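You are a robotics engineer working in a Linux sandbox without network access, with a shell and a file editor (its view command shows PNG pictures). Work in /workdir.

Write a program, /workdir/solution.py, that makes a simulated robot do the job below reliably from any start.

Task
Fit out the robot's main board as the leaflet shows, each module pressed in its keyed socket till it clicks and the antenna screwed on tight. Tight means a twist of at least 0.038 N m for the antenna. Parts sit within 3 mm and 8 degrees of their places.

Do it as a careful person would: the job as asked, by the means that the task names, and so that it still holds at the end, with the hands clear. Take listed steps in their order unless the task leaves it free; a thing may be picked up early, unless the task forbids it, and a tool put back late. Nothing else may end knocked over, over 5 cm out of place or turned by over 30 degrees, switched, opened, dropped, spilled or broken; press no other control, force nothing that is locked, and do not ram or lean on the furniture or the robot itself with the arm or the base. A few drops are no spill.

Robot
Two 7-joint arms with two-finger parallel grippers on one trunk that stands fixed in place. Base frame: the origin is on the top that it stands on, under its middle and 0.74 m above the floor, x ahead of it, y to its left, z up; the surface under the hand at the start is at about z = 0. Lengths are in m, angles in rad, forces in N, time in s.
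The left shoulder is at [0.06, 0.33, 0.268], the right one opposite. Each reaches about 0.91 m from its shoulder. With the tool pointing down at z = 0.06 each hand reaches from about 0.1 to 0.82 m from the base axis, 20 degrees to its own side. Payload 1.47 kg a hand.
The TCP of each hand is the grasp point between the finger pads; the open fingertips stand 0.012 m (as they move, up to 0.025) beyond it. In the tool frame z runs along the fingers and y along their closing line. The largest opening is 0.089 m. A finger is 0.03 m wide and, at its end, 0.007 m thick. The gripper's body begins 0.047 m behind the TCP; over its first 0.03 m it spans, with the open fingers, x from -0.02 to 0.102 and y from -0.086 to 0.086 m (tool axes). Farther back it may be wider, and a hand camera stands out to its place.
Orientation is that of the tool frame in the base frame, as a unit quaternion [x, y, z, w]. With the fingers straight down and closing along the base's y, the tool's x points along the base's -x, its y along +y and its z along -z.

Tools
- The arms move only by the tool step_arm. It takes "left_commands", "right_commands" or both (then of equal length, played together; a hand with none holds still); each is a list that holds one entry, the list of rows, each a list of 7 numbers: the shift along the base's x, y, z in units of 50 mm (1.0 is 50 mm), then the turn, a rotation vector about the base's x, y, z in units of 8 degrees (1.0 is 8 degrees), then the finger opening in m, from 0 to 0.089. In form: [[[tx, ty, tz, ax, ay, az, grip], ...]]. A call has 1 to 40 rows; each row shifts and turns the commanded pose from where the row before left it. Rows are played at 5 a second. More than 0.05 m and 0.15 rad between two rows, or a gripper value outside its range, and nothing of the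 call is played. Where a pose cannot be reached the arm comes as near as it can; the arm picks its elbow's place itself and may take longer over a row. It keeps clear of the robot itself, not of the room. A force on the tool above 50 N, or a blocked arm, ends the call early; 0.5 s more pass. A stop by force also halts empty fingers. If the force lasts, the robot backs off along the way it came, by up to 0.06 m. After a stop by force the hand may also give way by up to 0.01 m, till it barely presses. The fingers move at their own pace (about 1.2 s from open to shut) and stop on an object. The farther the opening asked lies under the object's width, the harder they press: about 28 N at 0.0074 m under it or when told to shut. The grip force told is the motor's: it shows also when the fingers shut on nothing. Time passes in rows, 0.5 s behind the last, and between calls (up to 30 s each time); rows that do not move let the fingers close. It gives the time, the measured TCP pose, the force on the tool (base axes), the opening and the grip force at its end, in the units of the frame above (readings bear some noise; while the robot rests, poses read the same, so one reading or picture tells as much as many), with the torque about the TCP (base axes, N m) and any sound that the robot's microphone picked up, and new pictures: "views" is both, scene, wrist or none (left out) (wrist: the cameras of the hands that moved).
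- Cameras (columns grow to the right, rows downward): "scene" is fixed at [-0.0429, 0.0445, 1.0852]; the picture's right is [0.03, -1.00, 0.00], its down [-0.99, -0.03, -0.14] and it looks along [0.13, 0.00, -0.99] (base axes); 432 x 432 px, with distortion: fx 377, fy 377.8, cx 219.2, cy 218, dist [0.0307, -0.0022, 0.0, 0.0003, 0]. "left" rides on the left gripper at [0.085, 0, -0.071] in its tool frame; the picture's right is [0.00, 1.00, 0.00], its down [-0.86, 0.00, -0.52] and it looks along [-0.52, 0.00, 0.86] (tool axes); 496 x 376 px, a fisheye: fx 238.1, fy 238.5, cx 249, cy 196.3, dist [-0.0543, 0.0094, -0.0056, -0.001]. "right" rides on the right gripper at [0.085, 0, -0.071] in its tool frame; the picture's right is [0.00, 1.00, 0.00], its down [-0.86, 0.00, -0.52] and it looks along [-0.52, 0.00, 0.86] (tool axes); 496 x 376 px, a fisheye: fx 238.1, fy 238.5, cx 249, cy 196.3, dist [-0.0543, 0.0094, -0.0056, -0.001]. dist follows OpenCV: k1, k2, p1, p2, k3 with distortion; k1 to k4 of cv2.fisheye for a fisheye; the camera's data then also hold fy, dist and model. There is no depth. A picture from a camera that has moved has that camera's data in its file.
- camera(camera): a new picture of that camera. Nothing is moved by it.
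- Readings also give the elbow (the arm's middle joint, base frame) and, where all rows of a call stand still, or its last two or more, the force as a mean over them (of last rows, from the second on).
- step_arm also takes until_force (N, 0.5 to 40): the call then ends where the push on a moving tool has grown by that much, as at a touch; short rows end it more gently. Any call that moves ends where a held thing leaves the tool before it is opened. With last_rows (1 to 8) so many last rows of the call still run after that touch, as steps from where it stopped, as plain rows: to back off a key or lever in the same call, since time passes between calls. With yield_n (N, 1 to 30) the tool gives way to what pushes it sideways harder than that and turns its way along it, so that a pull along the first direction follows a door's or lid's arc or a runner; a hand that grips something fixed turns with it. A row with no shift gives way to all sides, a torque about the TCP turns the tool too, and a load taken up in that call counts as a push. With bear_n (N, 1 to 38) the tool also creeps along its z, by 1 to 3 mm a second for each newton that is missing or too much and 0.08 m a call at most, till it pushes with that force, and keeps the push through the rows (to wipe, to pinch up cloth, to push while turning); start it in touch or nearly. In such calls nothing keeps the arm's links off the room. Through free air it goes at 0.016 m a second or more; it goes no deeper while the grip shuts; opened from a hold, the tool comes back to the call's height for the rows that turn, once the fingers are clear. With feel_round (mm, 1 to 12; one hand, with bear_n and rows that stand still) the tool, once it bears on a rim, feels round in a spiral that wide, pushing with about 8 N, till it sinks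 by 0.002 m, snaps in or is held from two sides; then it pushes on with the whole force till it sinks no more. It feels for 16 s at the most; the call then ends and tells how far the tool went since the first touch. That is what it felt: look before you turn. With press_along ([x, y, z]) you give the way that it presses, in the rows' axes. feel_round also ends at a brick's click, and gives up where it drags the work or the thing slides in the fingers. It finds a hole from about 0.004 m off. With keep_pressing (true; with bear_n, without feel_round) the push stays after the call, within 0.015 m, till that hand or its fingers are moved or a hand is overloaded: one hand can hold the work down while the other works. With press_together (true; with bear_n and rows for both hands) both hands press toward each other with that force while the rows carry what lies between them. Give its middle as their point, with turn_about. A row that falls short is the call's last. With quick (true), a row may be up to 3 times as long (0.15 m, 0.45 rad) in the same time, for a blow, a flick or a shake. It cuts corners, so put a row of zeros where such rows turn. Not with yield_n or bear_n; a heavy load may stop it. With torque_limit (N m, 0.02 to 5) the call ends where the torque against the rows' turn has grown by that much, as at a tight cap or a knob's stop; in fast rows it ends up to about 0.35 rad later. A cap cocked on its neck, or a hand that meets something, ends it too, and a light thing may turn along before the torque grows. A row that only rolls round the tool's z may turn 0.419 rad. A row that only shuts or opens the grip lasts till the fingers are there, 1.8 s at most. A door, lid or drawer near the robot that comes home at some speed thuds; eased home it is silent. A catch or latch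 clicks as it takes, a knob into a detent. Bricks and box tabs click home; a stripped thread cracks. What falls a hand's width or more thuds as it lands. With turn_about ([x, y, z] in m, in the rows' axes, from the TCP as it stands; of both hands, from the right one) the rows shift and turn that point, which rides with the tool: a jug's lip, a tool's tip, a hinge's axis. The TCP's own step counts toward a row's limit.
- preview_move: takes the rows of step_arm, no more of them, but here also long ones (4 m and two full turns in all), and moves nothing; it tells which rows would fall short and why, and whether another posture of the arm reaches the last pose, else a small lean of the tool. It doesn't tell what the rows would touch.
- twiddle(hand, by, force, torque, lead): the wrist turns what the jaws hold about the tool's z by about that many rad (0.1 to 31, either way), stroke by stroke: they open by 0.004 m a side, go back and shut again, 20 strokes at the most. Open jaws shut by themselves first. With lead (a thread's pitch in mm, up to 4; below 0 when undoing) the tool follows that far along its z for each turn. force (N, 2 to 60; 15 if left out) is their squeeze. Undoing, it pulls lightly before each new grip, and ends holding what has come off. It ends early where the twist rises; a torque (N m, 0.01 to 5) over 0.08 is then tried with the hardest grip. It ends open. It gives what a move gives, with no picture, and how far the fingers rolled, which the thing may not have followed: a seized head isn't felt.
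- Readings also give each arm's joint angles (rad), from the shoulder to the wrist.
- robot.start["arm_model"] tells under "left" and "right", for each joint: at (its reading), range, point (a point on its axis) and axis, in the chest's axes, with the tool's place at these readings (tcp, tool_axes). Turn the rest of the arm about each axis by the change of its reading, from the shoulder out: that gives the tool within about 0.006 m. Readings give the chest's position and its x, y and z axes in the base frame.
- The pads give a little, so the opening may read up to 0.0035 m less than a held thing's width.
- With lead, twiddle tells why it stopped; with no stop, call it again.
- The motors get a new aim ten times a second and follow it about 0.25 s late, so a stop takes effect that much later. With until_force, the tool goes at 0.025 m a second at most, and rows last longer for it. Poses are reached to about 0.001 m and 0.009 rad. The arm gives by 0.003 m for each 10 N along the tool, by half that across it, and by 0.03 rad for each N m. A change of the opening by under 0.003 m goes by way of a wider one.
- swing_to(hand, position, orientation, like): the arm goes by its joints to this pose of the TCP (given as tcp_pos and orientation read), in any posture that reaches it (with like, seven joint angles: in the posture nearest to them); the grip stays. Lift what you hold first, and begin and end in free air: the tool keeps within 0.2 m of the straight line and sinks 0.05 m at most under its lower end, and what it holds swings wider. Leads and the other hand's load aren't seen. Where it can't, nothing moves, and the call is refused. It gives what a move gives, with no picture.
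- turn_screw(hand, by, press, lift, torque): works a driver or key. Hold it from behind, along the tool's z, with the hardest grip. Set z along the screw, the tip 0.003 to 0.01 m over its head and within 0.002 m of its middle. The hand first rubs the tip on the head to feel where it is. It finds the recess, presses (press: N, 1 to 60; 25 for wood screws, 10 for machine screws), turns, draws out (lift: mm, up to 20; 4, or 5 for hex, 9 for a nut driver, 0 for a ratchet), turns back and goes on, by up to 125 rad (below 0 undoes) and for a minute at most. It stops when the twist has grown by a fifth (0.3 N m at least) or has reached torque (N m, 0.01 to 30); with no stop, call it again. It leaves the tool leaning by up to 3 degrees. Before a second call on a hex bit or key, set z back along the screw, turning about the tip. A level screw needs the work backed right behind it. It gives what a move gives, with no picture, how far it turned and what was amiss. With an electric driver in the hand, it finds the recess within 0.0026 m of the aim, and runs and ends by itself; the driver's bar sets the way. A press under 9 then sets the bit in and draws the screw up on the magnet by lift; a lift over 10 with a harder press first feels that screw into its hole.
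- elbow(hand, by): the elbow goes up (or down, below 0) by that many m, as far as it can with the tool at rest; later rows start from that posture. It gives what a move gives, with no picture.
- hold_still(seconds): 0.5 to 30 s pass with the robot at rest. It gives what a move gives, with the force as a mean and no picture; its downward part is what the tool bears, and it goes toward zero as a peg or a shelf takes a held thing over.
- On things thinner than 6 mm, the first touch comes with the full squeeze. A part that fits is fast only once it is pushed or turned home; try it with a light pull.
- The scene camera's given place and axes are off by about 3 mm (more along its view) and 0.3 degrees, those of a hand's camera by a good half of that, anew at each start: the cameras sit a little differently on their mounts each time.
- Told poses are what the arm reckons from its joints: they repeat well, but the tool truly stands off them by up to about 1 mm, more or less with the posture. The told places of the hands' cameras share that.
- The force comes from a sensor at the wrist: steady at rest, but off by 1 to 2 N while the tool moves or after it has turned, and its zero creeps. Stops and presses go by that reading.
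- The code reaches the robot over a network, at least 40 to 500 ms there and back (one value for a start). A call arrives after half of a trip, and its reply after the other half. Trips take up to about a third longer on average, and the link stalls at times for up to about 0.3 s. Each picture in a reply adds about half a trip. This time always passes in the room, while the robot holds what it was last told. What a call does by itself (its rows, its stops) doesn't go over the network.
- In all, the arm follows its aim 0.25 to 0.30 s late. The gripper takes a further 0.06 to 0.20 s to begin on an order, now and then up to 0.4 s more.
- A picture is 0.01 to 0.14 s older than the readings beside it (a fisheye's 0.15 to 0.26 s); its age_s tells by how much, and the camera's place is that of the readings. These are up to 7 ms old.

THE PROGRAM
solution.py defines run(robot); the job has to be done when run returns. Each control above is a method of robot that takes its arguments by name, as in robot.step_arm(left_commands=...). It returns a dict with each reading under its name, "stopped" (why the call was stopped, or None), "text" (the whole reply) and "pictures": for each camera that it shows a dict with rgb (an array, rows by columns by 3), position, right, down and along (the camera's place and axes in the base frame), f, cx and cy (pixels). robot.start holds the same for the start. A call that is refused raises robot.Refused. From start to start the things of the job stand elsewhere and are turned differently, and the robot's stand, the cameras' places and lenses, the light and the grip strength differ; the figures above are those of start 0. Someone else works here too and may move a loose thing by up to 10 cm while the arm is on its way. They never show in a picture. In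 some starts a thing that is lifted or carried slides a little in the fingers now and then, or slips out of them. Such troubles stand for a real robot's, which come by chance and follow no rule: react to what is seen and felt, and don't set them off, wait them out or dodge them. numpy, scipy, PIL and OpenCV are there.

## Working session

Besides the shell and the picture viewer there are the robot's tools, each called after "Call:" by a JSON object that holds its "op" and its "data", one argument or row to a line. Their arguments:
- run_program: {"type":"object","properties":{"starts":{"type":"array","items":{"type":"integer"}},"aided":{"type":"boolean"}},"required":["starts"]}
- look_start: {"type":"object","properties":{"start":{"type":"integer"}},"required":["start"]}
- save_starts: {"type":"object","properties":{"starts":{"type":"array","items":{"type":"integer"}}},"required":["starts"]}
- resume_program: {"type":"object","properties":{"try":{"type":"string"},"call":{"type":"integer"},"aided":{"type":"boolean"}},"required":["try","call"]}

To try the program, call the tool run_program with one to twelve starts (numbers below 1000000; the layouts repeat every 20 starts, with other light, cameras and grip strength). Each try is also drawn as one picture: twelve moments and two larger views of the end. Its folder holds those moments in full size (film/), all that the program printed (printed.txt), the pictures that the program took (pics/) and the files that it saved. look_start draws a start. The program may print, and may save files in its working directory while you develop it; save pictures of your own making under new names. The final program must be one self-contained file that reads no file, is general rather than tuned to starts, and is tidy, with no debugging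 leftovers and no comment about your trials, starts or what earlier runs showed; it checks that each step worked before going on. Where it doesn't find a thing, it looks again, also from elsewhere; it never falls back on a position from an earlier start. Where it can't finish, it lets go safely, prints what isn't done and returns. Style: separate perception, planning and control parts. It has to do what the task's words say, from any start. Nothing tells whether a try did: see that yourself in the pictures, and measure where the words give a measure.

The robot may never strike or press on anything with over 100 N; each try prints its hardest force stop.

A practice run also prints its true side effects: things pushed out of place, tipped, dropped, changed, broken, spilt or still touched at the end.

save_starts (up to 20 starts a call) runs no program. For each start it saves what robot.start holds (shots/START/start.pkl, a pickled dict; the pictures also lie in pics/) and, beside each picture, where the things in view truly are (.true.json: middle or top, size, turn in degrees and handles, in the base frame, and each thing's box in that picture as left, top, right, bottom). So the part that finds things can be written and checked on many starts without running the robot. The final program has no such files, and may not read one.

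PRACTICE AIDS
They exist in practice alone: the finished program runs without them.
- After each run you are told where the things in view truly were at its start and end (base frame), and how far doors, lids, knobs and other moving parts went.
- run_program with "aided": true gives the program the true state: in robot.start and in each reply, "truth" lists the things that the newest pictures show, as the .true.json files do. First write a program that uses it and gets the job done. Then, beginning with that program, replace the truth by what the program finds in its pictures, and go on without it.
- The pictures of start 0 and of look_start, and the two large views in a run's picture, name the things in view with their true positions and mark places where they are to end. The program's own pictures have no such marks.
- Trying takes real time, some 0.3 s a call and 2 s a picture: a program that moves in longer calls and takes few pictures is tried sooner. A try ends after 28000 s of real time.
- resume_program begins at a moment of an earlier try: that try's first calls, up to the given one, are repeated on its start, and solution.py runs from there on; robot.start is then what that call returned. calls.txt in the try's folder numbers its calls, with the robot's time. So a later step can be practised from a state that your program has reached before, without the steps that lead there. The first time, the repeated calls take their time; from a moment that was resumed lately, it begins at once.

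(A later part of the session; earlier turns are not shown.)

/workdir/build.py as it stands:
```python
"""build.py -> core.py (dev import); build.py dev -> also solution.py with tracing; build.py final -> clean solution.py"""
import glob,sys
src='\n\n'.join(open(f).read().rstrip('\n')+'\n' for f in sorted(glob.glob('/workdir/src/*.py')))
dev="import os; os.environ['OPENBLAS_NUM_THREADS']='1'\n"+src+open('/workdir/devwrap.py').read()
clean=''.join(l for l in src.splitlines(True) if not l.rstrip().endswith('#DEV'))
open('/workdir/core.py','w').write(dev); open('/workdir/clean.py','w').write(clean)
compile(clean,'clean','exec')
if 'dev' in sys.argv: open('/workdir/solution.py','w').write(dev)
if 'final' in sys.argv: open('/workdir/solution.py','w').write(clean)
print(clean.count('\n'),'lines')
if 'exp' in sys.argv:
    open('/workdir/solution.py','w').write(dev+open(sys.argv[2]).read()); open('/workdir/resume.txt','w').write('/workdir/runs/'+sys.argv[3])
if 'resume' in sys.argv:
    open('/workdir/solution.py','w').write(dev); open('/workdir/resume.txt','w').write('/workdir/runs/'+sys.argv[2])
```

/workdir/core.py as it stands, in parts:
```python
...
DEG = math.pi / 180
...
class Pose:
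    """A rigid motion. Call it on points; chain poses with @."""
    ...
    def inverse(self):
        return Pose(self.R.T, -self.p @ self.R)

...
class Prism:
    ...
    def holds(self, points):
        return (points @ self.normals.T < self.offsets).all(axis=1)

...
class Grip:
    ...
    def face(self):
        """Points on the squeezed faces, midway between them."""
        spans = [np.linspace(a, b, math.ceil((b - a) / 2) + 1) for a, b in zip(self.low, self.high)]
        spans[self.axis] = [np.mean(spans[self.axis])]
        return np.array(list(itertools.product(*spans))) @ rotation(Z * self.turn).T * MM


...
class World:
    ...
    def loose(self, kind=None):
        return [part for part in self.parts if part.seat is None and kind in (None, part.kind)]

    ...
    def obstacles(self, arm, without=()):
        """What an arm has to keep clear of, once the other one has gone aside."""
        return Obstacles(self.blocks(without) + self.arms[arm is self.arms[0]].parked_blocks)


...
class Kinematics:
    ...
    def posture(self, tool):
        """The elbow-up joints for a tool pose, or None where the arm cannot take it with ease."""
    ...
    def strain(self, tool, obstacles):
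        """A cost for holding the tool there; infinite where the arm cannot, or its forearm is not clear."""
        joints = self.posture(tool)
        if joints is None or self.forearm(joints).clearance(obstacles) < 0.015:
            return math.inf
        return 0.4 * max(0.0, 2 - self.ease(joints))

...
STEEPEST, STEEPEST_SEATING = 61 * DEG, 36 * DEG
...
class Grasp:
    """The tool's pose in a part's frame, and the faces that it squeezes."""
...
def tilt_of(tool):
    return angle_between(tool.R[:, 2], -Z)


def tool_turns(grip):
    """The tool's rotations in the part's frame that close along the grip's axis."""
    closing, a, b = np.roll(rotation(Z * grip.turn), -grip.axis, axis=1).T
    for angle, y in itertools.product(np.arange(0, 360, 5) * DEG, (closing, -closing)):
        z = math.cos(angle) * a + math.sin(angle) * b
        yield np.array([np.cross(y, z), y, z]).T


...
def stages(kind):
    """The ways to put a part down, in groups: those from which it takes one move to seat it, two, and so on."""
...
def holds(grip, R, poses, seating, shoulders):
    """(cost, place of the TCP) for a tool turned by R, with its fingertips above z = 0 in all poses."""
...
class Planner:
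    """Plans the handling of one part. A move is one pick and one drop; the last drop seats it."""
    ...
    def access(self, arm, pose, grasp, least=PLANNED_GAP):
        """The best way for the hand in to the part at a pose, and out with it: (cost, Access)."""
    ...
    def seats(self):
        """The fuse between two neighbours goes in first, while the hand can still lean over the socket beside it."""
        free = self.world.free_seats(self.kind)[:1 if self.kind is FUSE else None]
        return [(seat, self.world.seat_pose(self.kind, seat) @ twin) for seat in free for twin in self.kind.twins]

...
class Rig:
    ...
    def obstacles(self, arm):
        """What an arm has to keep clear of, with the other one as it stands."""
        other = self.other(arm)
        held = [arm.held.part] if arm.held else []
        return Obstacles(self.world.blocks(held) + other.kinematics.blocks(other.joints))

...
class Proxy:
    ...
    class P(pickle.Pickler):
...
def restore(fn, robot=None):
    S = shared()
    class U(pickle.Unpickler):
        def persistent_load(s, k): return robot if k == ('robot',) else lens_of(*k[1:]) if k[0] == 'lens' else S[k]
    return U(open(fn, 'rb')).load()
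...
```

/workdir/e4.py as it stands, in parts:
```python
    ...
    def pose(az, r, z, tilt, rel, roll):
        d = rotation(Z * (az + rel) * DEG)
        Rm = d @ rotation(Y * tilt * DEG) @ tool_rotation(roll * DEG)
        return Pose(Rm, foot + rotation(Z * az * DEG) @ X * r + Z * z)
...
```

```bash
cd /workdir; cat src/80_handler.py src/90_job.py
```

```text
# ======================================================================================
# Control: handling the parts
# ======================================================================================

FAST, EASY, GENTLE = 5 * MM, 1.5 * MM, 0.6 * MM
TIGHTENING, THREAD_PITCH, LEAST_TURNS = 0.06, 0.7, 2


class Handler:
    """Picks parts up, puts them down, presses them home and screws the antenna on."""

    def __init__(self, rig, scout):
        self.rig, self.scout, self.world = rig, scout, rig.world
        self.turns = 0.0

    def sight(self, arm, part):
        """Check in the newest picture that a resting part is still there, and take its pose from it."""
        pose = track_part(self.world, part, arm.view)
        gone = shows_gone(self.world, Part(part.kind, pose), arm.view, [part])
        trace('sight', part.kind.name, gone, offset(part.pose, pose, part.kind.shape), compare(part.kind, pose)) #DEV
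        if gone or not near(part.kind, pose, part.pose, 3.5 * MM, 5 * DEG):
            part.suspect = True
            raise Setback(f'the {part.kind.name} is not as it was seen before')
        part.pose = pose

    def sight_held(self, arm):
        """Take from the newest picture how the part sits in the fingers. Returns whether it sits as before."""
        part, grasp = arm.held.part, arm.held.grasp
        before, fit = part.pose, track_held(self.world, part, arm.view, grasp.grip)
        part.pose, arm.held.grasp = fit.pose, Grasp(fit.pose.inverse @ arm.tool, grasp.grip)
        trace('sight_held', part.kind.name, 'q %.1f' % fit.quality, compare(part.kind, fit.pose)) #DEV
        return near(part.kind, fit.pose, before, 2 * MM, 3 * DEG)

    def reach_round(self, arm, part, grasp, way_out):
        """From just outside, bring the open fingers round a resting part."""
        self.sight(arm, part)
        if self.scout.notice(arm.view, part):
            raise Setback('something nearby has moved')
        goal = part.pose @ grasp.tool
        try:
            for _ in range(2):
                stages = [(goal.shifted(unit(way_out) * max(0.0, min(left, (arm.tool.p - goal.p) @ unit(way_out)))), pace)
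                          for left, pace in ((1.0, FAST), (4 * MM, FAST), (0.0, EASY))]
                if not arm.creep(stages, 7, look=True) or norm(arm.tool.p - goal.p) < 1.2 * MM:
                    return self.sight(arm, part)
            raise Setback(f'the fingers met something on their way to the {part.kind.name}')
        except Setback:
            arm.slide(way_out)
            raise

    def pick(self, part, pick):
        """Take hold of a part and lift it. Returns False if there is no route to it."""
        arm, grip, way_out = self.rig.arm_with(pick.arm), pick.grasp.grip, pick.access.way_out
        trace('PICK', part.kind.name, arm.name, 'moves', pick.moves, 'axis', grip.axis, 'tilt %.0f' % (tilt_of(pick.access.tool) / DEG), 'opening', pick.access.opening, 'tcp', pick.access.tool.p) #DEV
        if not self.rig.approach(arm, pick.access):
            return False
        self.reach_round(arm, part, pick.grasp, way_out)
        arm.set_opening(0.0)
        part.views = []
        if not -4 * MM < arm.width - grip.width < 2 * MM:
            part.suspect, width = True, arm.width
            arm.set_opening(pick.access.opening)
            arm.slide(way_out)
            raise Setback(f'the fingers shut to {width / MM:.0f} mm on the {part.kind.name}, not as planned')
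        arm.held = Hold(part, squeezed(Grasp(part.pose.inverse @ arm.tool, grip)))
        arm.slide(way_out, look=True)
        self.sight_held(arm)
        return True

    def release(self, arm, access):
        """Open the fingers, draw back and take a picture."""
        arm.held = None
        arm.set_opening(access.opening)
        arm.slide(access.way_out, look=True)

    def bring(self, arm, drop):
        """Carry the held part to just short of a drop. Returns False if there is no route."""
        trace('DROP', arm.held.part.kind.name, 'seat', drop.seat, 'tilt %.0f' % (tilt_of(drop.access.tool) / DEG), 'part tilt %.0f' % (angle_between(drop.pose.R[:, 2], Z) / DEG), drop.pose.p) #DEV
        if not self.rig.approach(arm, drop.access):
            return False
        if not self.sight_held(arm):
            raise Setback(f'the {arm.held.part.kind.name} has slid in the fingers')
        return True

    def lower(self, arm, pose, brisk, beyond, force):
        """Lower the held part toward a pose till it touches. Returns how far above the pose it then is."""
        goal = pose @ arm.held.grasp.tool
        height = arm.tool.p[2] - goal.p[2]
        stages = [(goal.shifted(Z * min(height, above)), pace)
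                  for above, pace in ((1.0, FAST), (brisk + 3 * MM, FAST), (brisk, EASY), (-beyond, GENTLE))]
        arm.creep(stages, force)
        return arm.tool.p[2] - goal.p[2]

    def put_down(self, arm, drop):
        """Set the held part on the mat. At an early touch another spot is tried once."""
        part = arm.held.part
        for _ in range(3):
            height = self.lower(arm, drop.pose, 2 * MM, 4 * MM, 2.5)
            trace('put down at height %.1f' % (height / MM), truth_of(arm)) #DEV
            if height < 3 * MM:
                break
        if height >= 3 * MM and not arm.held.doubtful:
            arm.held.doubtful = True
            self.world.hazards.append(Block(drop.pose, (0.03, 0.03, height + 0.01)))
            arm.slide(drop.access.way_out)
            raise Setback(f'something is in the way where the {part.kind.name} was to be put down')
        self.release(arm, drop.access)
        part.pose, part.doubt, part.suspect = drop.pose, 2 * MM, True
        trace('after release', compare(part.kind, part.pose)) #DEV

    def let_go(self, arm):
        """With nowhere to bring the held part, set it down on whatever is below."""
        part = arm.held.part
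        arm.creep([(arm.tool.shifted(-Z * part.pose(part.kind.hull)[:, 2].min()), FAST)], 3)
        self.release(arm, Access(arm.tool, arm.width + 8 * MM, 0.05 * Z))
        part.doubt, part.suspect = 2 * MM, True

    def push_home(self, arm, seat, spiral):
        """Feel the held part into its socket and press. Returns whether it has clicked."""
        clicks = arm.clicks
        self.lower(arm, seat, PLUG_LENGTH + 1.5 * MM, MM, 3)
        if arm.clicks == clicks:
            arm.feel(20, spiral)
        for force in (20, 32):
            trace('pressed', (seat.inverse @ arm.held.part.pose).p / MM, arm.clicks > clicks, truth_of(arm)) if force == 20 or arm.clicks == clicks else None #DEV
            if arm.clicks == clicks and (seat.inverse @ arm.held.part.pose).p[2] < 3 * MM:
                arm.push(force)
        return arm.clicks > clicks

    def set_on_post(self, arm, seat, spiral):
        """Feel the held antenna onto its post, where it sits above its thread. Returns whether it is on.
        Once on, it must not be lifted: it would pull the radio module out."""
        self.lower(arm, seat, PLUG_LENGTH + 1.5 * MM, 0.0, 2)
        found = arm.feel(5, spiral - 1)
        trace('antenna', (seat.inverse @ arm.held.part.pose).p / MM, truth_of(arm)) #DEV
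        return (seat.inverse @ arm.held.part.pose).p[2] < (8 if found else 4) * MM

    def seat(self, arm, drop):
        """Put the held part into its seat, and check that it is there."""
        world, part = self.world, arm.held.part
        on_bench = world.bench.inverse @ drop.pose
        insert = self.set_on_post if part.kind is ANTENNA else self.push_home
        for spiral in (3, 4, 5):
            bench = track_bench(world, [arm.view], drop.pose.p, 0.06)
            trace('bench', offset(world.bench @ on_bench, bench @ on_bench, part.kind.shape)) #DEV
            if insert(arm, bench @ on_bench, spiral):
                break
            arm.slide(drop.access.way_out, look=True)
            if not self.sight_held(arm):
                raise Setback(f'the {part.kind.name} has slid in the fingers')
        else:
            part.failures += 1
            arm.held.doubtful = True
            raise Setback(f'the {part.kind.name} does not go into its socket')
        self.release(arm, drop.access)
        part.pose, part.doubt = drop.pose.shifted(Z * 2 * MM * (part.kind is ANTENNA)), 0.5 * MM
        if not self.sits(part):
            part.suspect = True
            raise Setback(f'the {part.kind.name} is not in its place')
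        part.seat = drop.seat

    def sits(self, part):
        """Whether a part is where it should be on the board: by the newest picture, or else by two more."""
        return (shows_seated(self.world, part, [self.rig.at_hand.view])
                or shows_seated(self.world, part, self.scout.views_around(part.middle, CLOSE, 2)))

    def screw(self, arm, turns):
        """Turn the antenna between the fingers. Returns whether the twist rose to TIGHTENING."""
        reply = arm.read(arm.robot.twiddle(hand=arm.name, by=2 * math.pi * turns, force=15, torque=TIGHTENING,
                                           lead=math.copysign(THREAD_PITCH, turns)))
        rolled = re.search(r'fingers rolled: -?([\d.]+)', reply['text'])
        self.turns += math.copysign(float(rolled[1]) / (2 * math.pi), turns) if rolled else 0.0
        return 'rose to the torque' in reply['text']

    def tighten(self, antenna):
        """Screw the antenna down till it holds the full twist twice running. Binding early, it is eased back."""
        at_hand = self.rig.at_hand and self.rig.at_hand.kinematics
        for kinematics, grasp, access in plan_screwing(self.world, antenna, at_hand):
            arm = self.rig.arm_with(kinematics)
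            if self.rig.approach(arm, access):
                break
        else:
            raise Setback('no hand can get at the antenna')
        self.reach_round(arm, antenna, grasp, access.way_out)
        stops = 0
        for _ in range(8):
            stops = stops + 1 if self.screw(arm, 1) else 0
            if stops == 2 and self.turns > LEAST_TURNS:
                break
            if stops == 2:
                self.screw(arm, -0.5)
                stops = 0
        arm.set_opening(access.opening)
        arm.slide(access.way_out, look=True)
        antenna.pose = self.world.seat_pose(ANTENNA, antenna.seat)
        if not self.sits(antenna):
            antenna.seat, antenna.suspect, self.turns = None, True, 0.0
            raise Setback('the antenna is not in its place')
        if stops < 2:
            raise Setback('the antenna has not come tight')
# ======================================================================================
# Control: the job
# ======================================================================================

ROUNDS_PER_PART = 16


class Job:
    """Works through the leaflet. Each round looks at how things stand, and does the next thing."""

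    def __init__(self, robot):
        self.rig = Rig(robot)
        self.world = self.rig.world
        self.scout = Scout(self.rig)
        self.handler = Handler(self.rig, self.scout)
        self.surveyed = self.tight = False
        self.searches = 0

    @property
    def step(self):
        """The first kind of part of which not all are in their seats."""
        return next((kind for kind in STEPS if self.world.free_seats(kind)), None)

    @property
    def holder(self):
        return next((arm for arm in self.rig.arms if arm.held), None)

    def planner(self, part):
        return Planner(self.world, part, self.rig.at_hand and self.rig.at_hand.kinematics)

    def do(self):
        rounds, seated = 0, len(self.world.seated())
        while not self.tight:
            if len(self.world.seated()) > seated:
                rounds, seated = 0, len(self.world.seated())
            if rounds == ROUNDS_PER_PART + 8 * (not seated):
                raise GiveUp('too many tries at the same step')
            rounds += 1
            checkpoint(self) #DEV
            try:
                self.advance()
            except (Setback, self.rig.arms[0].robot.Refused) as setback:
                print(f'Setback: {setback}.')
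                trace('SETBACK', setback) #DEV
                self.recover()

    def advance(self):
        world = self.world
        suspects = [part for part in world.loose() if part.suspect]
        if not world.leaflet or not world.bench:
            self.scout.find_furniture()
        elif not self.surveyed:
            self.scout.survey()
            self.surveyed = True
            if world.missing():
                self.scout.search(thorough=False)
            trace('survey', [kind.name for kind in world.missing()], *['\n     %s %s' % (p.kind.name, compare(p.kind, p.pose)) for p in world.parts]) #DEV
        elif self.holder:
            self.deliver(self.holder)
        elif suspects:
            self.scout.examine(suspects[0])
        elif self.scout.trails:
            self.scout.search(thorough=False)
        elif not self.step:
            self.handler.tighten(next(part for part in world.parts if part.kind is ANTENNA))
            self.tight = True
        elif world.loose(self.step):
            self.fetch(self.step)
        else:
            self.search_again()

    def search_again(self):
        """A part that is due is missing. Search widely; the second time, doubt all that was found before."""
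        self.searches += 1
        if self.searches > 3:
            raise GiveUp(f'a {self.step.name} was not found')
        if self.searches > 1:
            self.world.parts = [part for part in self.world.parts if part.seat is not None or part.kind is ANTENNA]
            self.world.hazards = []
            self.scout.survey()
        self.scout.search(thorough=True)

    def fetch(self, kind):
        """Pick up a part of that kind, or else move a neighbour out of its way."""
        hand = (self.rig.at_hand or self.rig.arms[0]).tool.p
        parts = sorted(self.world.loose(kind), key=lambda part: (
            part.failures, not part.views or part.doubt > MM, part.pose.R[2, 2] < 0.9, norm(part.middle - hand)))
        part = parts[0]
        if not self.know(part):
            return
        if not self.pick(part, (1, 2, 3, 4)):
            part.failures += 1
            if all(other.failures for other in parts):
                self.make_room(part)

    def know(self, part):
        """See to it that a part's pose is known well. Returns False if something else needs looking at first."""
        if (part.doubt > 0.5 * MM or not part.views) and not self.scout.examine(part):
            return False
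        self.scout.sharpen_neighbours(part)
        return not any(other.suspect for other in self.world.loose())

    def pick(self, part, move_counts):
        picks = itertools.islice(self.planner(part).plans(move_counts, self.rig.admits), 8)
        return any(self.handler.pick(part, pick) for pick in picks)

    def make_room(self, part):
        """Move away what lies near a part or near its seat, or else the part itself."""
        places = np.array([part.middle] + [seat.p for _, seat in self.planner(part).seats()])
        distances = {other: np.linalg.norm(places - other.middle, axis=1).min()
                     for other in self.world.loose() if other is not part}
        for other in sorted((other for other in distances if distances[other] < 0.11), key=distances.get) + [part]:
            if not self.know(other) or self.pick(other, (2, 3, 0) if other is not part else (0,)):
                return
        part.suspect = True
        raise Setback(f'there is no way to take hold of the {part.kind.name}')

    def deliver(self, arm):
        """Bring the held part to its seat if its turn has come and it is held fit for that; else put it down."""
        part = arm.held.part
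        planner = self.planner(part)
        due = part.kind is self.step and not arm.held.doubtful
        for moves in (1, 2, 3, 4, 0)[not due:]:
            planner.effort = 0
            for drop in itertools.islice(planner.drops(arm.kinematics, arm.held.grasp, moves, LEAST_GAP), 4):
                if self.handler.bring(arm, drop):
                    (self.handler.put_down if drop.seat is None else self.handler.seat)(arm, drop)
                    if part.seat is not None:
                        print(f'The {part.kind.name} is in its place.')
                    return
        raise Setback(f'there is nowhere to bring the {part.kind.name}')

    def recover(self):
        """After a setback: a part that has left the fingers has to be looked for."""
        arm = self.holder
        if arm and arm.empty:
            self.scout.lose(arm.held.part, arm.tool.p)
            arm.held, arm.opening = None, 0.01

    def wind_up(self):
        """Let go safely, take the hands out of the way and tell what is left undone."""
        for attempt in range(4):
            try:
                if self.holder:
                    self.holder.held.doubtful = True
                    (self.deliver if attempt < 2 else self.handler.let_go)(self.holder)
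                for arm in self.rig.arms:
                    self.rig.park(arm)
                break
            except (Setback, self.rig.arms[0].robot.Refused):
                self.recover()
        undone = [f'{len(self.world.free_seats(kind))} x {kind.name}' for kind in STEPS if self.world.free_seats(kind)]
        undone += ['tightening the antenna'] * (not self.tight)
        print(f"Not done: {', '.join(undone)}." if undone else 'The main board is fitted out.')


def run(robot):
    job = Job(robot)
    try:
        job.do()
    except GiveUp as reason:
        print(f'Giving up: {reason}.')
    job.wind_up()
```

```bash
cd /workdir; cat t20.py t22.py t19.py tr.sh; ls runs/036_start14/ck_* | tail -8; ls runs/036_start16/ck_* | tail -8; tail -5 runs/036_start14/printed.txt; tail -5 runs/036_start16/printed.txt
```

```text
from core import *
import sys,collections
job,_,T=restore('runs/'+sys.argv[1]); W=job.world; part=W.loose(job.step)[0]; P=Planner(W,part); pose=part.pose
print(part.kind.name,part.middle,[len(g) for g in stages(part.kind)], 'lowest',pose(part.kind.hull)[:,2].min())
for ai,arm in enumerate(W.arms):
  for gi,grip in enumerate(part.kind.grips):
    out=[]
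    for R in tool_turns(grip):
        middle=pose@Pose(R,grip.face.mean(axis=0)-0.025*R[:,2]); t=tilt_of(middle)
        if t>STEEPEST: continue
        j=arm.posture(middle); s=arm.strain(middle,P.obstacles[arm])
        if j is None: continue
        if s==math.inf: out.append('%.0f:F'%(t/DEG)); continue
        H=sorted(holds(grip,R,(pose,),False),key=lambda h:h[0])
        ok=next((i for i,(c,p) in enumerate(H[:60]) if plan_access(part.kind,pose,Grasp(Pose(R,p),grip),P.obstacles[arm])[1]),-1)
        out.append('%.0f/%.0f:%d/%d'%(t/DEG,math.atan2(-middle.R[1,2],-middle.R[0,2])/DEG,ok,len(H)))
    if out: print('LR'[ai],gi,' '.join(out))
from core import *
import sys
for a in sys.argv[1:]:
    job,_,T=restore('runs/'+a); W=job.world; part=W.loose(job.step)[0]
    if job.step is FUSE:
        for p in W.seated():
            if p.kind is FUSE: p.seat=0; p.pose=W.seat_pose(FUSE,0)
    if 'start2' in a: part=W.loose(CAPACITOR)[0]
    def adm(k,a): return hand_body(a.opening).clearance(W.shoulders,a.tool)>0.01
    t=time.time()
    for pick in itertools.islice(Planner(W,part).plans((1,2,3,4),adm),3):
        a_=pick.access; tl=a_.tool; fg=Body(hand_body(a_.opening).groups[:12])
        print(a,part.kind.name,'LR'[W.arms.index(pick.arm)],pick.moves,'tilt %.0f az %.0f'%(tilt_of(tl)/DEG,math.atan2(-tl.R[1,2],-tl.R[0,2])/DEG),'fingers %.0f hand %.0f'%tuple(b.clearance(W.shoulders,tl,.1)/MM for b in (fg,hand_body(a_.opening))),a_.way_out/MM,'t %.1f'%(time.time()-t))
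    print('end t %.1f'%(time.time()-t))
from core import *
import sys
def draw(W,fn,extra=()):
    S=900; img=np.full((int(1.0*S),int(1.6*S),3),255,np.uint8)
    def px(p): return np.int32(np.c_[(0.8-p[:,1])*S,(0.8-p[:,0])*S])
    def blk(b,c):
        pts=b.pose(np.array(list(itertools.product((-1,1),repeat=3)))*b.half)
        if b.rounding and abs(b.half[0]-b.rounding)<1e-4:
            a=np.linspace(0,6.28,24); pts=b.pose(np.vstack([np.c_[np.cos(a)*b.rounding,np.sin(a)*b.rounding,np.full(24,z)] for z in (-b.half[2],b.half[2])]))
        cv2.polylines(img,[cv2.convexHull(px(pts))],True,c,1,cv2.LINE_AA)
    for b in W.supports()[1:]: blk(b,(120,160,120))
    for b in W.furniture(): blk(b,(0,0,0))
    for b in W.hazards: blk(b,(0,0,255))
    cv2.polylines(img,[cv2.convexHull(px(W.table.corners))],True,(200,200,200),1)
    for p in W.parts:
        for b in p.blocks: blk(b,(255,0,0) if p.seat is None else (0,160,0))
        if p.seat is None: cv2.putText(img,'%s %.0f'%(p.kind.name[:4],angle_between(p.pose.R[:,2],Z)/DEG),tuple(px(p.middle[None])[0]+(16,0)),0,0.45,(0,0,200),1)
    cv2.imwrite(fn,img); return img
if __name__=='__main__':
    ims=[]
    for a in sys.argv[1:]:
        job,_,T=restore('runs/'+a); W=job.world; ims.append(draw(W,'v/a.png'))
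        for p in W.loose(job.step): print(a,p.kind.name,p.middle,'z axis',p.pose.R[:,2],'x axis',p.pose.R[:,0],p.doubt)
    if len(ims)>1: cv2.imwrite('v/a.png',cv2.resize(np.vstack([np.hstack(ims[:2]),np.hstack(ims[2:4])]),None,fx=.66,fy=.66,interpolation=cv2.INTER_AREA))
#!/bin/bash
# tr.sh RUN from to [a]
awk -v a=$2 -v b=$3 '$1>=a && $1<=b && $1~/^[0-9]+$/' runs/$1/trace.txt | sed 's/head pan, tilt: \[[^]]*\] *//; s/\[\]//' | { if [ -z "$4" ]; then grep -v '   \. \| go \|bare'; else grep -v 'bare'; fi; } | cut -c1-${W:-175}
runs/036_start14/ck_0232.pkl
runs/036_start14/ck_0239.pkl
runs/036_start14/ck_0243.pkl
runs/036_start14/ck_0247.pkl
runs/036_start14/ck_0251.pkl
runs/036_start14/ck_0255.pkl
runs/036_start14/ck_0259.pkl
runs/036_start14/ck_0263.pkl
runs/036_start16/ck_0363.pkl
runs/036_start16/ck_0371.pkl
runs/036_start16/ck_0375.pkl
runs/036_start16/ck_0379.pkl
runs/036_start16/ck_0383.pkl
runs/036_start16/ck_0387.pkl
runs/036_start16/ck_0391.pkl
runs/036_start16/ck_0395.pkl
Setback: there is no way to take hold of the fuse.
Setback: there is no way to take hold of the fuse.
Giving up: too many tries at the same step.
Not done: 1 x fuse, 2 x capacitor, 4 x driver card, 1 x radio module, 1 x antenna, tightening the antenna.
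sim 609 real 951 cpu 82 calls 266
Setback: there is no way to take hold of the driver card.
Setback: there is no way to take hold of the driver card.
Giving up: too many tries at the same step.
Not done: 1 x driver card, 1 x radio module, 1 x antenna, tightening the antenna.
sim 1094 real 1609 cpu 123 calls 402
```

```bash
cd /workdir; cat src/34_finding.py src/36_tracking.py; cat devwrap.py
```

```text
# ======================================================================================
# Perception: finding the things
# ======================================================================================

MAP_STEP = 4 * MM
MAP = np.stack(np.meshgrid(np.arange(-0.16, 0.8, MAP_STEP), np.arange(-0.8, 0.8, MAP_STEP), 0, indexing='ij'), -1)[:, :, 0]
LEVEL = dict(shift=(0.02, 0.02, 0.3 * MM), turn=(0.1 * DEG, 0.1 * DEG, 10 * DEG))


def mount_error(view):
    """How far the camera truly sits from its told place, in the tool frame, judged by the fingers:
    they are where it is black inside their outline, and not black just outside of it."""
    (plates, _), cover = view.hand
    sighting = Sighting(view, [cover], view.tool.p, 0.06)
    places = view.tool(np.array(list(itertools.product(np.arange(-7.5, 7.6, 1.5) * MM, repeat=3))))
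    inner, outer = (rough_scores(shape, 2 * MM, [sighting], np.array([view.tool.R] * len(places)),
                                 places + view.tool.R @ shape.middle)
                    for shape in (plates, finger_shapes(round(view.opening, 4), margin=2)[0]))
    pose = Pose(view.tool.R, places[np.argmax(inner - 0.5 * outer)])
    pose = refine(plates, pose, [sighting], Belief(view.tool, (4 * MM,) * 3, (0.1 * DEG,) * 3))
    return (view.tool.p - pose.p - sighting.shift) @ view.tool.R


def votes(sightings, pictures, height):
    """Lay one value per pixel of each sighting on the map, at a height, and average over them."""
    total, weight = 0.0, 0.0
    for sighting, picture in zip(sightings, pictures):
        columns, rows, distance = sighting.view.project(MAP + height * Z)
        pixels = sighting.pixels(columns, rows)
        seen = (distance < sighting.depth.take(pixels) + 0.02) / distance ** 2
        total, weight = total + seen * picture.take(pixels), weight + seen
    return total / (weight + 1.0)


def blurred(values, radius):
    return cv2.GaussianBlur(values, (0, 0), radius / MAP_STEP)


def peaks(values, apart, count):
    """The places of the highest summits on the map, with their heights."""
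    cells = np.flatnonzero(values == ndimage.maximum_filter(values, round(2 * apart / MAP_STEP) + 1))
    cells = cells[np.argsort(-values.take(cells))[:count]]
    return list(zip(MAP.reshape(-1, 3)[cells], values.take(cells)))


def find_table(world, views):
    """The table top: the outline round all the mat that has been seen, a little inside its edge."""
    sightings = [Sighting(view, [(world.robot_shape, Pose())] + view.hand) for view in views]
    mat = blurred(votes(sightings, [colour_odds()[sighting.cells, MAT] > 0.5 for sighting in sightings], 0), 0.008)
    patches, _ = ndimage.label(ndimage.binary_erosion(mat > 0.7, iterations=2))
    points = MAP[patches == 1 + np.argmax(np.bincount(patches.ravel(), minlength=2)[1:])]
    points = np.vstack([points, world.table.corners] if world.table else [points])[:, :2] / MM
    outline = cv2.approxPolyDP(points[ConvexHull(points).vertices].astype(np.float32), 8, True)[:, 0]
    return Shape([Prism(outline[ConvexHull(outline).vertices], -10, 0, MAT)])


def find_bench(world, views):
    """The bench's pose, or None where the views do not show it well."""
    sightings = [Sighting(view, world.things() + view.hand) for view in views]
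    green = votes(sightings, [colour_odds()[sighting.cells, BOARD] for sighting in sightings], 0.026)
    seeds = [Pose.flat(*place[:2], yaw * DEG) for place, _ in peaks(blurred(np.maximum(green, 0), 0.04), 0.1, 3)
             for yaw in range(0, 180, 15)]
    pose = search(PLATES, 20 * MM, sightings, seeds, (0.012, 0.012, 0), (0, 0, 5 * DEG), keep=1, rounds=5)[0]
    poses = [refine(BENCH, guess, sightings, Belief(guess, **LEVEL)) for guess in (pose, pose @ Pose.flat(0, 0, math.pi))]
    fit = max((Fit(pose, *evidence(BENCH, pose, sightings)) for pose in poses), key=lambda fit: fit.gain)
    trace('bench', fit.quality, fit.area) #DEV
    return fit.pose if fit.area > 20000 and fit.quality > 1 else None


def find_leaflet(world, views):
    """The leaflet's pose, or None. It stands on the mat, somewhere ahead, and faces the robot."""
    sightings = [Sighting(view, world.things([LEAFLET]) + view.hand) for view in views]
    poses = [Pose.flat(x, y, math.atan2(y, x) + (yaw - 90) * DEG) for x in np.arange(0.2, 0.8, 0.08)
             for y in np.arange(-0.5, 0.51, 0.1) for yaw in (-30, 0, 30)]
    for spacing, shift, turn, keep in ((35 * MM, 0.03, 10 * DEG, 3), (12 * MM, 0.02, 2 * DEG, 1)):
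        poses = search(LEAFLET_ON_MAT, spacing, sightings, poses, (shift, shift, 0), (0, 0, turn), keep)
    pose = refine(LEAFLET, poses[0], sightings, Belief(poses[0], **LEVEL), spans=(12, 9, 6, 4, 3))
    fit = Fit(pose, *evidence(LEAFLET_ON_MAT, pose, sightings))
    trace('leaflet', fit.quality, fit.area) #DEV
    return pose if fit.area > 20000 and fit.quality > 0.8 else None


def settled(world, kind, pose, without):
    """The pose, lowered or raised onto what bears it; on the open mat, also laid as it would rest."""
    points = pose(kind.body.groups[0][0])
    gaps = Obstacles(world.supports() + world.part_blocks(without)).distances(points).min(axis=1)
    down = min(kind.rests, key=lambda rest: pose.R[2] @ rest)
    if gaps[1:].min() > 2 * MM and angle_between(pose.R @ down, -Z) < 30 * DEG:
        pose = pose.turned(swing(pose.R @ down, -Z), pose(kind.shape.middle))
        gaps = pose(kind.hull)[:, 2]
    return pose.shifted(-Z * (gaps.min() - np.clip(gaps.min(), -MM, MM)))


def sightings_of(world, kind, spot, views, without=(), light=ANY_LIGHT):
    things = world.things(without)
    return [Sighting(view, things + view.hand, spot, kind.shape.reach + 0.022, light) for view in views]


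def fit_part(world, kind, spot, views, without=(), guess=None):
    """The best fit of a part near a spot, and its lead over the best fit that is turned otherwise."""
    sightings = sightings_of(world, kind, spot, views, without, USUAL_LIGHT)

    def fitted(start):
        free = refine(kind.shape, start, sightings)
        pose = settled(world, kind, free, without)
        if pose.angle_to(free) > 2 * DEG:
            level = Belief(pose, (5 * MM, 5 * MM, 0.7 * MM), LEVEL['turn'])
            pose = settled(world, kind, refine(kind.shape, pose, sightings, level, spans=(4, 3, 2)), without)
        return Fit(pose, *evidence(kind.shape, pose, sightings))

    def climbed(seeds, size, **options):
        return search(kind.shape, round(kind.shape.reach / 4.2, 4), sightings, seeds, (size * 5 * MM,) * 3,
                      (size * 12 * DEG,) * 3, **options)

    lift = Z * world.height_at(spot)
    seeds = [kind.resting(down, *spot[:2], yaw * DEG).shifted(lift) for down in kind.rests for yaw in range(0, 360, 30)]
    fits = [fitted(pose) for pose in climbed(seeds, 1.0, keep=3) + ([guess] if guess else [])]
    best = max(fits, key=lambda fit: fit.gain)
    if best.quality > 1.5:
        fits += [fitted(climbed([best.pose @ turn], 0.4, keep=1, rounds=6)[0]) for turn in kind.lookalikes]
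        best = max(fits, key=lambda fit: fit.gain)
    return best, best.gain - max([fit.gain for fit in fits if not kind.same_way(fit.pose, best.pose)] + [0])


def views_of(spot, views, count, things=()):
    """The nearest views in which a spot shows."""
    points, found = spot + 0.012 * OUTLOOKS[::16], []
    for view in views:
        local = view.camera.inverse(points)
        columns, rows, distance = view.lens.project(*local.T)
        shows = (np.minimum(columns, rows) > 0) & (rows < view.lens.size[0]) & (columns < view.lens.size[1])
        shows &= local[:, 2] > distance * math.cos(FIELD_OF_VIEW)
        shows &= distance < render(view.camera, unit(local), [*things, *view.hand])[0] + 0.03
        if shows.mean() > 0.8:
            found.append((distance[0], view))
    return [view for _, view in sorted(found, key=lambda pair: pair[0])[:count]]


def find_parts(world, views):
    """Add to the world those missing parts that the views show. Returns the spots that it cannot explain."""
    if not views or not world.missing():
        return []
    things = world.things()
    sightings = [Sighting(view, things + view.hand) for view in views]
    maps, leads = {}, []
    for kind in world.missing():
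        marked = [np.clip(colour_odds()[:, kind.marks].max(axis=1)[s.cells] - s.expected, 0, 5) * (s.colour < PAPER)
                  for s in sightings]
        maps[kind] = np.max([blurred(votes(sightings, marked, height), 0.005) for height in (0.008, 0.024)], axis=0)
    for spot, strength in peaks(np.max(list(maps.values()), axis=0), 0.012, 30):
        spot = spot + Z * 0.016
        if strength < 0.6 or not world.missing():
            break
        if Obstacles(world.furniture() + world.hazards + world.part_blocks()).distances(spot).min() < 0.006:
            continue
        cell, near = tuple(np.rint((spot - MAP[0, 0]) / MAP_STEP).astype(int)[:2]), views_of(spot, views, 4, things)
        fits = [(fit_part(world, kind, spot, near)[0], kind) for kind in world.missing()
                if maps[kind][cell] > 0.4 * strength and len(near) > 1]
        fit, kind = max(fits, key=lambda pair: pair[0].gain, default=(None, None))
        trace('   spot', spot[:2], round(strength, 2), [(k.name[:3], int(f.gain), round(f.quality, 1)) for f, k in fits]) #DEV
        if fit and fit.quality > 2.2:
            world.parts.append(Part(kind, fit.pose))
        else:
            leads.append(spot)
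    return leads
# ======================================================================================
# Perception: keeping track of things that have been found
# ======================================================================================

FAINT_FIT = -0.6


def near(kind, pose, other, shift, turn):
    """Whether two poses of a part are as good as the same."""
    return norm(pose(kind.shape.middle) - other(kind.shape.middle)) < shift and (
        angle_between(pose.R[:, 2], other.R[:, 2]) if kind is ANTENNA else pose.angle_to(other)) < turn


def shows_gone(world, part, view, without=()):
    """Whether a view shows, where a part should be, too much of what lies behind it."""
    sighting, = sightings_of(world, part.kind, part.middle, [view], [part, *without])
    pixels, colours = sighting.cover(part.kind.shape, part.pose)
    bare = (sighting.gain(pixels, colours) < -2) & (sighting.expected.take(pixels) > 0)
    trace('      bare', part.kind.name, 'share %.2f of %d, gain %.1f' % (bare.sum() / (len(pixels) + 1), len(pixels), sighting.gain(pixels, colours).sum() / (len(pixels) + 1))) if bare.sum() > 0.1 * len(pixels) else None #DEV
    return bare.sum() > 0.22 * len(pixels) + 60


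def clutter(world, part, views):
    """The share of the rim round a part in which the views show something unknown."""
    strange, count = 0, 1
    for sighting in sightings_of(world, part.kind, part.middle, views, [part], USUAL_LIGHT):
        distance, beside = norm(part.middle - sighting.camera.p), np.ones(sighting.cells.shape, np.uint8)
        beside.flat[sighting.cover(part.kind.shape, part.pose)[0]] = 0
        away = cv2.distanceTransform(beside, cv2.DIST_L2, 3) * distance / sighting.view.lens.focal[0]
        rim = (away > 2 * MM) & (away < 8 * MM) & (sighting.depth > distance - 0.03)
        strange, count = strange + (sighting.expected[rim] < -1.5).sum(), count + rim.sum()
    return strange / count


def as_seen(shape, pose, sightings, belief=None):
    """The fit of a shape near a pose, placed as the last view has it: each arm is a little off."""
    pose = refine(shape, pose, sightings, belief)
    return Fit(pose.shifted(sightings[-1].shift), *evidence(shape, pose, sightings))


def track_part(world, part, view):
    """A resting part's pose as a new view has it."""
    sightings = sightings_of(world, part.kind, part.middle, part.views[-2:] + [view], [part])
    fit = as_seen(part.kind.shape, part.pose, sightings, Belief(part.pose, (2 * MM,) * 3, (0.3 * DEG, 0.3 * DEG, DEG)))
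    return settled(world, part.kind, fit.pose, [part])


def track_bench(world, views, spot, reach):
    """The bench's pose near a spot, as the last view has it."""
    sightings = [Sighting(view, world.things([BENCH]) + view.hand, spot, reach, ANY_LIGHT) for view in views]
    belief = Belief(world.bench, (1.5 * MM, 1.5 * MM, 0.5 * MM), (0.03 * DEG, 0.03 * DEG, 0.15 * DEG))
    return as_seen(BENCH, world.bench, sightings, belief).pose


def shows_seated(world, part, views):
    """Whether the views show a part in its place on the board, against which it may stand out but faintly."""
    if not views:
        return False
    place = track_bench(world, views, part.middle, 0.06) @ world.bench.inverse @ part.pose
    sightings = sightings_of(world, part.kind, part.middle, views, [part])
    fit = as_seen(part.kind.shape, place, sightings, Belief(place, (2 * MM,) * 3, (3 * DEG,) * 3))
    trace('sits', part.kind.name, 'q %.1f area %d' % (fit.quality, fit.area), offset(place, fit.pose, part.kind.shape), compare(part.kind, fit.pose)) #DEV
    return fit.quality > FAINT_FIT and near(part.kind, fit.pose, place, 4 * MM, 8 * DEG)


def track_held(world, part, view, grip):
    """The fit of a part between the fingers: where it was, unless it has clearly slid on the pads.
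    One camera cannot tell every such shift from every other, so it is taken to slide downward."""
    shape, closing = part.kind.shape, view.tool.R[:, 1]
    down = unit(closing * closing[2] - Z)
    axes = np.array([np.cross(closing, down), closing, down]).T
    sightings = sightings_of(world, part.kind, part.middle, [view], [part])
    twist = (1.5 if grip.round else 0.2) * DEG

    def fitted(pose, slide):
        belief = Belief(pose, (0.3 * MM, 0.3 * MM, slide), (twist, 0.2 * DEG, twist), axes)
        return as_seen(shape, pose, sightings, belief)

    shifts = np.arange(2, 16)[:, None] * MM * down
    scores = rough_scores(shape, round(shape.reach / 10, 4), sightings, np.array([part.pose.R] * len(shifts)),
                          part.middle + shifts)
    firm, slid = fitted(part.pose, 0.3 * MM), fitted(part.pose.shifted(shifts[np.argmax(scores)]), 2 * MM)
    trace('held', 'firm %.0f slid %.0f area %d' % (firm.gain, slid.gain, firm.area), *[offset(part.pose, f.pose, shape, axes) for f in (firm, slid)]) #DEV
    snapshot('held', world, part, view, grip) #DEV
    sunk = (slid.pose.p - firm.pose.p) @ down > 1.5 * MM
    return slid if sunk and slid.gain > firm.gain + 0.02 * abs(firm.gain) + 150 else firm


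# ---------------------------------------------------------------- development only
import os, sys, time, pickle, traceback, types
np.set_printoptions(precision=4, suppress=True, linewidth=250, legacy='1.25')
class Dev: calls = 0; t = 0.0; truth = {}; last = []; out = None; t0 = time.time(); pic = 0; cap = 2000
def trace(*a):
    def f(x):
        if isinstance(x, float): return '%.3g' % x
        if isinstance(x, list): return '[' + ' '.join(f(y) for y in x) + ']'
        return str(x)
    print('%4d %6.1f ' % (Dev.calls, Dev.t) + ' '.join(f(x) for x in a), file=Dev.out or sys.stdout, flush=True)
def offset(a, b, shape, axes=np.eye(3)):
    return '(mm %.1f %.1f %.1f deg %.1f %.1f %.1f)' % (*((b(shape.middle) - a(shape.middle)) @ axes / MM), *(rotation_vector(b.R @ a.R.T) @ axes / DEG))
def compare(kind, pose):
    m = pose(kind.shape.middle); s = 'at %.3f %.3f %.3f tilt %.0f' % (*m, angle_between(pose.R[:, 2], Z) / DEG)
    T = [t for t in Dev.last if t['name'] == kind.name and norm(m - t['centre']) < 0.03] or [t for t in Dev.truth.values() if t['name'] == kind.name]
    if not T: return s
    t = min(T, key=lambda t: norm(m - t['centre']))
    return s + ' TRUE-EST(%.1f %.1f %.1f tilt %s yaw %.1f)' % (*((t['centre'] - m) / MM), t['tilt'], wrap(t['yaw'] * DEG - pose.yaw) / DEG)
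def truth_of(arm): return 'F %s T %s' % (arm.reply.get(arm.name + '_mean force', arm.reply[arm.name + '_ft_force']), arm.reply[arm.name + '_torque'])
class Proxy:
    def __init__(s, robot): s.r = robot; s.start = robot.start; s.Refused = robot.Refused; s.note(robot.start)
    def note(s, d):
        Dev.t = d.get('time_s', Dev.t)
        if d.get('truth') and d.get('pictures'):
            Dev.last = d['truth']
            for t in d['truth']: Dev.truth[(t['name'], tuple(np.round(t['centre'], 2)))] = t
    def __getattr__(s, name):
        def call(**kw):
            Dev.calls += 1
            if Dev.t > Dev.cap or time.time() - Dev.t0 > 1.5 * Dev.cap or os.path.exists('/workdir/STOP'): raise TimeoutError('dev cap')
            try: d = getattr(s.r, name)(**kw)
            except s.Refused as e: trace('  REFUSED', name, str(e)[:200]); raise
            s.note(d); hand = kw.get('hand') or ('left' if 'left_commands' in kw else 'right')
            extra = [l for l in d['text'].split('\n') if not re.match(r'(time_s|left_|right_|chest|views|pictures|truth|(left|right) joints allow|\s*$)', l)]
            extra = [l.split('; the commanded')[0].replace('the force on the tool changed by as much as was asked', 'force')[:230] for l in extra if 'pics/' not in l and 'every row is in reach' not in l]
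            opts = {k: v for k, v in kw.items() if k in ('until_force', 'bear_n', 'feel_round', 'by', 'torque_limit')}
            if name != 'preview_move' or extra:
                rows = len(kw[hand + '_commands'][0]) if hand + '_commands' in kw else ''
                trace('   .', name, hand[0], rows, opts or '', np.round(np.array(d.get(hand + '_tcp_pos', [0])) * 1000, 1), 'w', d.get(hand + '_gripper_width'), 'PIC' * bool(d.get('pictures')), extra or '')
            return d
        return call
def shared():
    S = {('kind', k.name): k for k in STEPS}; S.update({('grip', k.name, i): g for k in STEPS for i, g in enumerate(k.grips)})
    S.update({('class', n): c for n, c in globals().items() if isinstance(c, type) and c.__module__ == Pose.__module__}); return S
def save(obj, fn):
    ids = {id(v): k for k, v in shared().items()}
    class P(pickle.Pickler):
        def persistent_id(s, o):
            if isinstance(o, Proxy): return ('robot',)
            if isinstance(o, Lens): return ('lens', o.size, o.focal, o.centre, o.distortion)
            return ids.get(id(o))
        def reducer_override(s, o):
            if isinstance(o, View): return o.__reduce_ex__(4)[:2] + ({k: v for k, v in o.__dict__.items() if k not in ('rgb', 'cells')},)
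            return NotImplemented
    with open(fn, 'wb') as f: P(f, 4).dump(obj)
def restore(fn, robot=None):
    S = shared()
    class U(pickle.Unpickler):
        def persistent_load(s, k): return robot if k == ('robot',) else lens_of(*k[1:]) if k[0] == 'lens' else S[k]
    return U(open(fn, 'rb')).load()
def checkpoint(job):
    if Dev.out:
        trace('ROUND', job.step and job.step.name, 'real %.0f cpu %.0f' % (time.time() - Dev.t0, time.process_time()))
        save((job, Dev.calls, Dev.truth), 'ck_%04d.pkl' % Dev.calls)
def snapshot(name, *things):
    if Dev.out: save(things, 'snap_%04d_%s.pkl' % (Dev.calls, name))
plain_run = run
def run(robot):
    global Job
    Dev.out = open('trace.txt', 'w'); proxy = Proxy(robot)
    if robot.start['time_s'] > 0.5:
        job, Dev.calls, Dev.truth = restore(open('/workdir/resume.txt').read().strip(), proxy)
        real = Job; Job = lambda robot: job; globals()['Job_'] = real
        _shared = shared
        globals()['shared'] = lambda: {**{k: v for k, v in _shared().items() if k != ('class', 'Job_')}, ('class', 'Job'): real}
    try: plain_run(proxy)
    except TimeoutError: print('DEV CAP')
    except Exception: traceback.print_exc(file=Dev.out); traceback.print_exc()
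    print('sim %.0f real %.0f cpu %.0f calls %d' % (Dev.t, time.time() - Dev.t0, time.process_time(), Dev.calls))
```

```bash
cd /workdir; python3 build.py; cat > t20.py <<'E'
from core import *
import sys,collections
job,_,T=restore('runs/'+sys.argv[1]); W=job.world; part=W.loose(job.step)[0]; P=Planner(W,part); pose=part.pose
print(part.kind.name,part.middle,'z',pose.R[:,2],'x',pose.R[:,0],[len(g) for g in stages(part.kind)], 'lowest',pose(part.kind.hull)[:,2].min(), 'bench',W.bench.p, 'local', W.bench.inverse(part.middle))
for ai,arm in enumerate(W.arms):
  for gi,grip in enumerate(part.kind.grips):
    out=[]
    for R in tool_turns(grip):
        middle=pose@Pose(R,grip.face.mean(axis=0)-0.025*R[:,2]); t=tilt_of(middle)
        if t>STEEPEST: continue
        j=arm.posture(middle); s=arm.strain(middle,P.obstacles[arm])
        if j is None: continue
        if s==math.inf: out.append('%.0f:F'%(t/DEG)); continue
        H=sorted(holds(grip,R,(pose,),False,W.shoulders),key=lambda h:h[0])
        ok=next((i for i,(c,p) in enumerate(H[:60]) if P.access(arm,pose,Grasp(Pose(R,p),grip))[1]),-1)
        out.append('%.0f/%.0f:%d/%d'%(t/DEG,math.atan2(-middle.R[1,2],-middle.R[0,2])/DEG,ok,len(H)))
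    if out: print('LR'[ai],gi,' '.join(out))
print('seats')
for s,seat in P.seats():
  for ai,arm in enumerate(W.arms):
    for gi,grip in enumerate(part.kind.grips):
      if not grip.seats: continue
      out=[]
      for R in tool_turns(grip):
        middle=seat@Pose(R,grip.face.mean(axis=0)-0.025*R[:,2]); t=tilt_of(middle)
        if t>STEEPEST_SEATING: continue
        j=arm.posture(middle); st=arm.strain(middle,P.obstacles[arm])
        if j is None: continue
        if st==math.inf: out.append('%.0f:F'%(t/DEG)); continue
        H=sorted(holds(grip,R,(seat,),True,W.shoulders),key=lambda h:h[0])
        ok=next((i for i,(c,p) in enumerate(H[:60]) if P.access(arm,seat,Grasp(Pose(R,p),grip))[1]),-1)
        out.append('%.0f/%.0f:%d/%d'%(t/DEG,math.atan2(-middle.R[1,2],-middle.R[0,2])/DEG,ok,len(H)))
      if out: print(s,'LR'[ai],gi,' '.join(out))
E
python3 t20.py 036_start14/ck_0239.pkl; python3 t20.py 036_start16/ck_0371.pkl; python3 t19.py 036_start14/ck_0239.pkl 036_start16/ck_0371.pkl 036_start13/$(ls runs/036_start13 | grep ck_ | tail -1)  036_start2/$(ls runs/036_start2 | grep ck_ | head -4 | tail -1)
```

```text
2685 lines
fuse [0.2046 0.2391 0.003 ] z [ 0.0398 -0.9992 -0.    ] x [-0.9992 -0.0398 -0.    ] [2, 1, 2] lowest -0.001 bench [0.3291 0.1502 0.0003] local [-0.0891 -0.1242  0.0026]
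L 1 55:F 60/92:-1/7 60/-88:-1/7 55/-88:-1/8 50/-88:-1/7 45/-88:-1/7 40/-88:-1/7 35/-88:-1/8 30/-88:-1/10 25/-88:-1/9 25/-88:-1/9 20:F 20:F
R 1 0/-122:-1/42 0/-122:-1/42 5:F 10:F 15:F 20:F 25:F 60/-88:-1/7 55/-88:-1/8 50/-88:-1/7 50/-88:-1/7 45/-88:-1/7 45/-88:-1/7 40/-88:-1/7 40/-88:-1/7 20/-88:-1/12 20/-88:-1/12 15/-88:-1/15 15/-88:-1/15 10/-88:-1/18 10/-88:-1/18 5/-88:-1/29 5/-88:-1/29
seats
1 L 0 35:F 35:F 30:F 30:F 15:F 15:F 10:F 10:F 5:F 5:F 0/-15:0/315 0/-15:0/315 5/-89:1/302 5/-89:1/302 10/-90:0/293 10/-90:0/293 15/-90:2/284 15/-90:2/284 20/-90:0/280 20/-90:0/280 25/-90:1/273 25/-90:1/273 30/-90:0/267 30/-90:0/267 35/-90:0/264 35/-90:0/264
1 R 0 30:F 25/90:1/273 20/90:0/280 20/90:0/280 15/90:2/284 15/90:2/284 10/90:0/293 10/90:0/293 5/90:1/302 5/90:1/302 0/-15:0/315 0/-15:0/315 5/-89:1/302 5/-89:1/302 10/-90:0/293 10/-90:0/293 15/-90:2/284 15/-90:2/284 20/-90:0/280 20/-90:0/280 25/-90:1/273 25/-90:1/273
1 L 0 35/-90:0/264 35/-90:0/264 30/-90:0/267 30/-90:0/267 25/-90:1/273 25/-90:1/273 20/-90:0/280 20/-90:0/280 15/-90:2/284 15/-90:2/284 10/-90:0/293 10/-90:0/293 5/-89:1/302 5/-89:1/302 0/-15:0/315 0/-15:0/315 5:F 5:F 10:F 10:F 15:F 15:F 30:F 30:F 35:F 35:F
1 R 0 25/-90:1/273 25/-90:1/273 20/-90:0/280 20/-90:0/280 15/-90:2/284 15/-90:2/284 10/-90:0/293 10/-90:0/293 5/-89:1/302 5/-89:1/302 0/-15:0/315 0/-15:0/315 5/90:1/302 5/90:1/302 10/90:0/293 10/90:0/293 15/90:2/284 15/90:2/284 20/90:0/280 20/90:0/280 25/90:1/273 30:F
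driver card [ 0.1535 -0.1256  0.0076] z [-0.9998 -0.022  -0.0007] x [-0.0023  0.1369 -0.9906] [1, 3, 1] lowest -0.0008410194749201554 bench [ 0.2282 -0.251   0.0004] local [-0.1255 -0.0745  0.0072]
L 1 60/-3:-1/22 60/-3:-1/22 55/-4:-1/24 55/-4:-1/24 50/-5:-1/26 50/-5:-1/26 45/-7:-1/27 45/-7:-1/27 41/-8:-1/23 41/-8:-1/23 36/-10:-1/26 36/-10:-1/26 31/-12:-1/27 31/-12:-1/27 26/-15:-1/28 26/-15:-1/28 21/-19:-1/34 21/-19:-1/34 17/-26:-1/39 17/-26:-1/39 13/-37:-1/48 13/-37:-1/48 9/-56:-1/59 9/-56:-1/59 8/-89:-1/63 8/-89:-1/63 9/-122:-1/59 9/-122:-1/59 13/-141:-1/48 13/-141:-1/48 17:F 17:F 21:F 21:F 26:F 26:F 31:F 31:F 36:F 36:F 41:F 41:F 46:F 46:F 50:F 50:F 55:F 55:F 60:F 60:F
R 1 60/-3:-1/22 55/-4:-1/24 50/-5:-1/26 45/-7:-1/27 41/-8:-1/23 36/-10:-1/26 31/-12:-1/27 26/-15:-1/28 21/-19:-1/34 21/-19:-1/34 17:F 17:F 41:F 46:F 50/-172:-1/26 55/-173:-1/24 60/-174:-1/22
seats
3 L 0 35/0:0/260 35/0:-1/260 30/0:0/262 30/0:-1/262 25/0:0/265 25/0:-1/265 20/0:0/270 20/0:-1/270 15:F 15:F 10:F 10:F 5:F 5:F 0:F 0:F 5:F 5:F 10:F 10:F 15:F 15:F 20:F 20:F 25:F 25:F 30:F 30:F 35:F 35:F
3 R 0 35/0:0/260 30/0:0/262 25/0:0/265 20:F 15:F
036_start14/ck_0239.pkl fuse [0.2046 0.2391 0.003 ] z axis [ 0.0398 -0.9992 -0.    ] x axis [-0.9992 -0.0398 -0.    ] 0.0005
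036_start16/ck_0371.pkl driver card [ 0.1535 -0.1256  0.0076] z axis [-0.9998 -0.022  -0.0007] x axis [-0.0023  0.1369 -0.9906] 0.0005
036_start13/ck_0242.pkl relay [ 0.4797 -0.58    0.011 ] z axis [ 1.     -0.0035  0.    ] x axis [ 0. -0. -1.] 0.0005
036_start2/ck_0175.pkl gyro module [0.0159 0.108  0.0071] z axis [-0.  0.  1.] x axis [ 0.3979  0.9174 -0.    ] 0.0005
```

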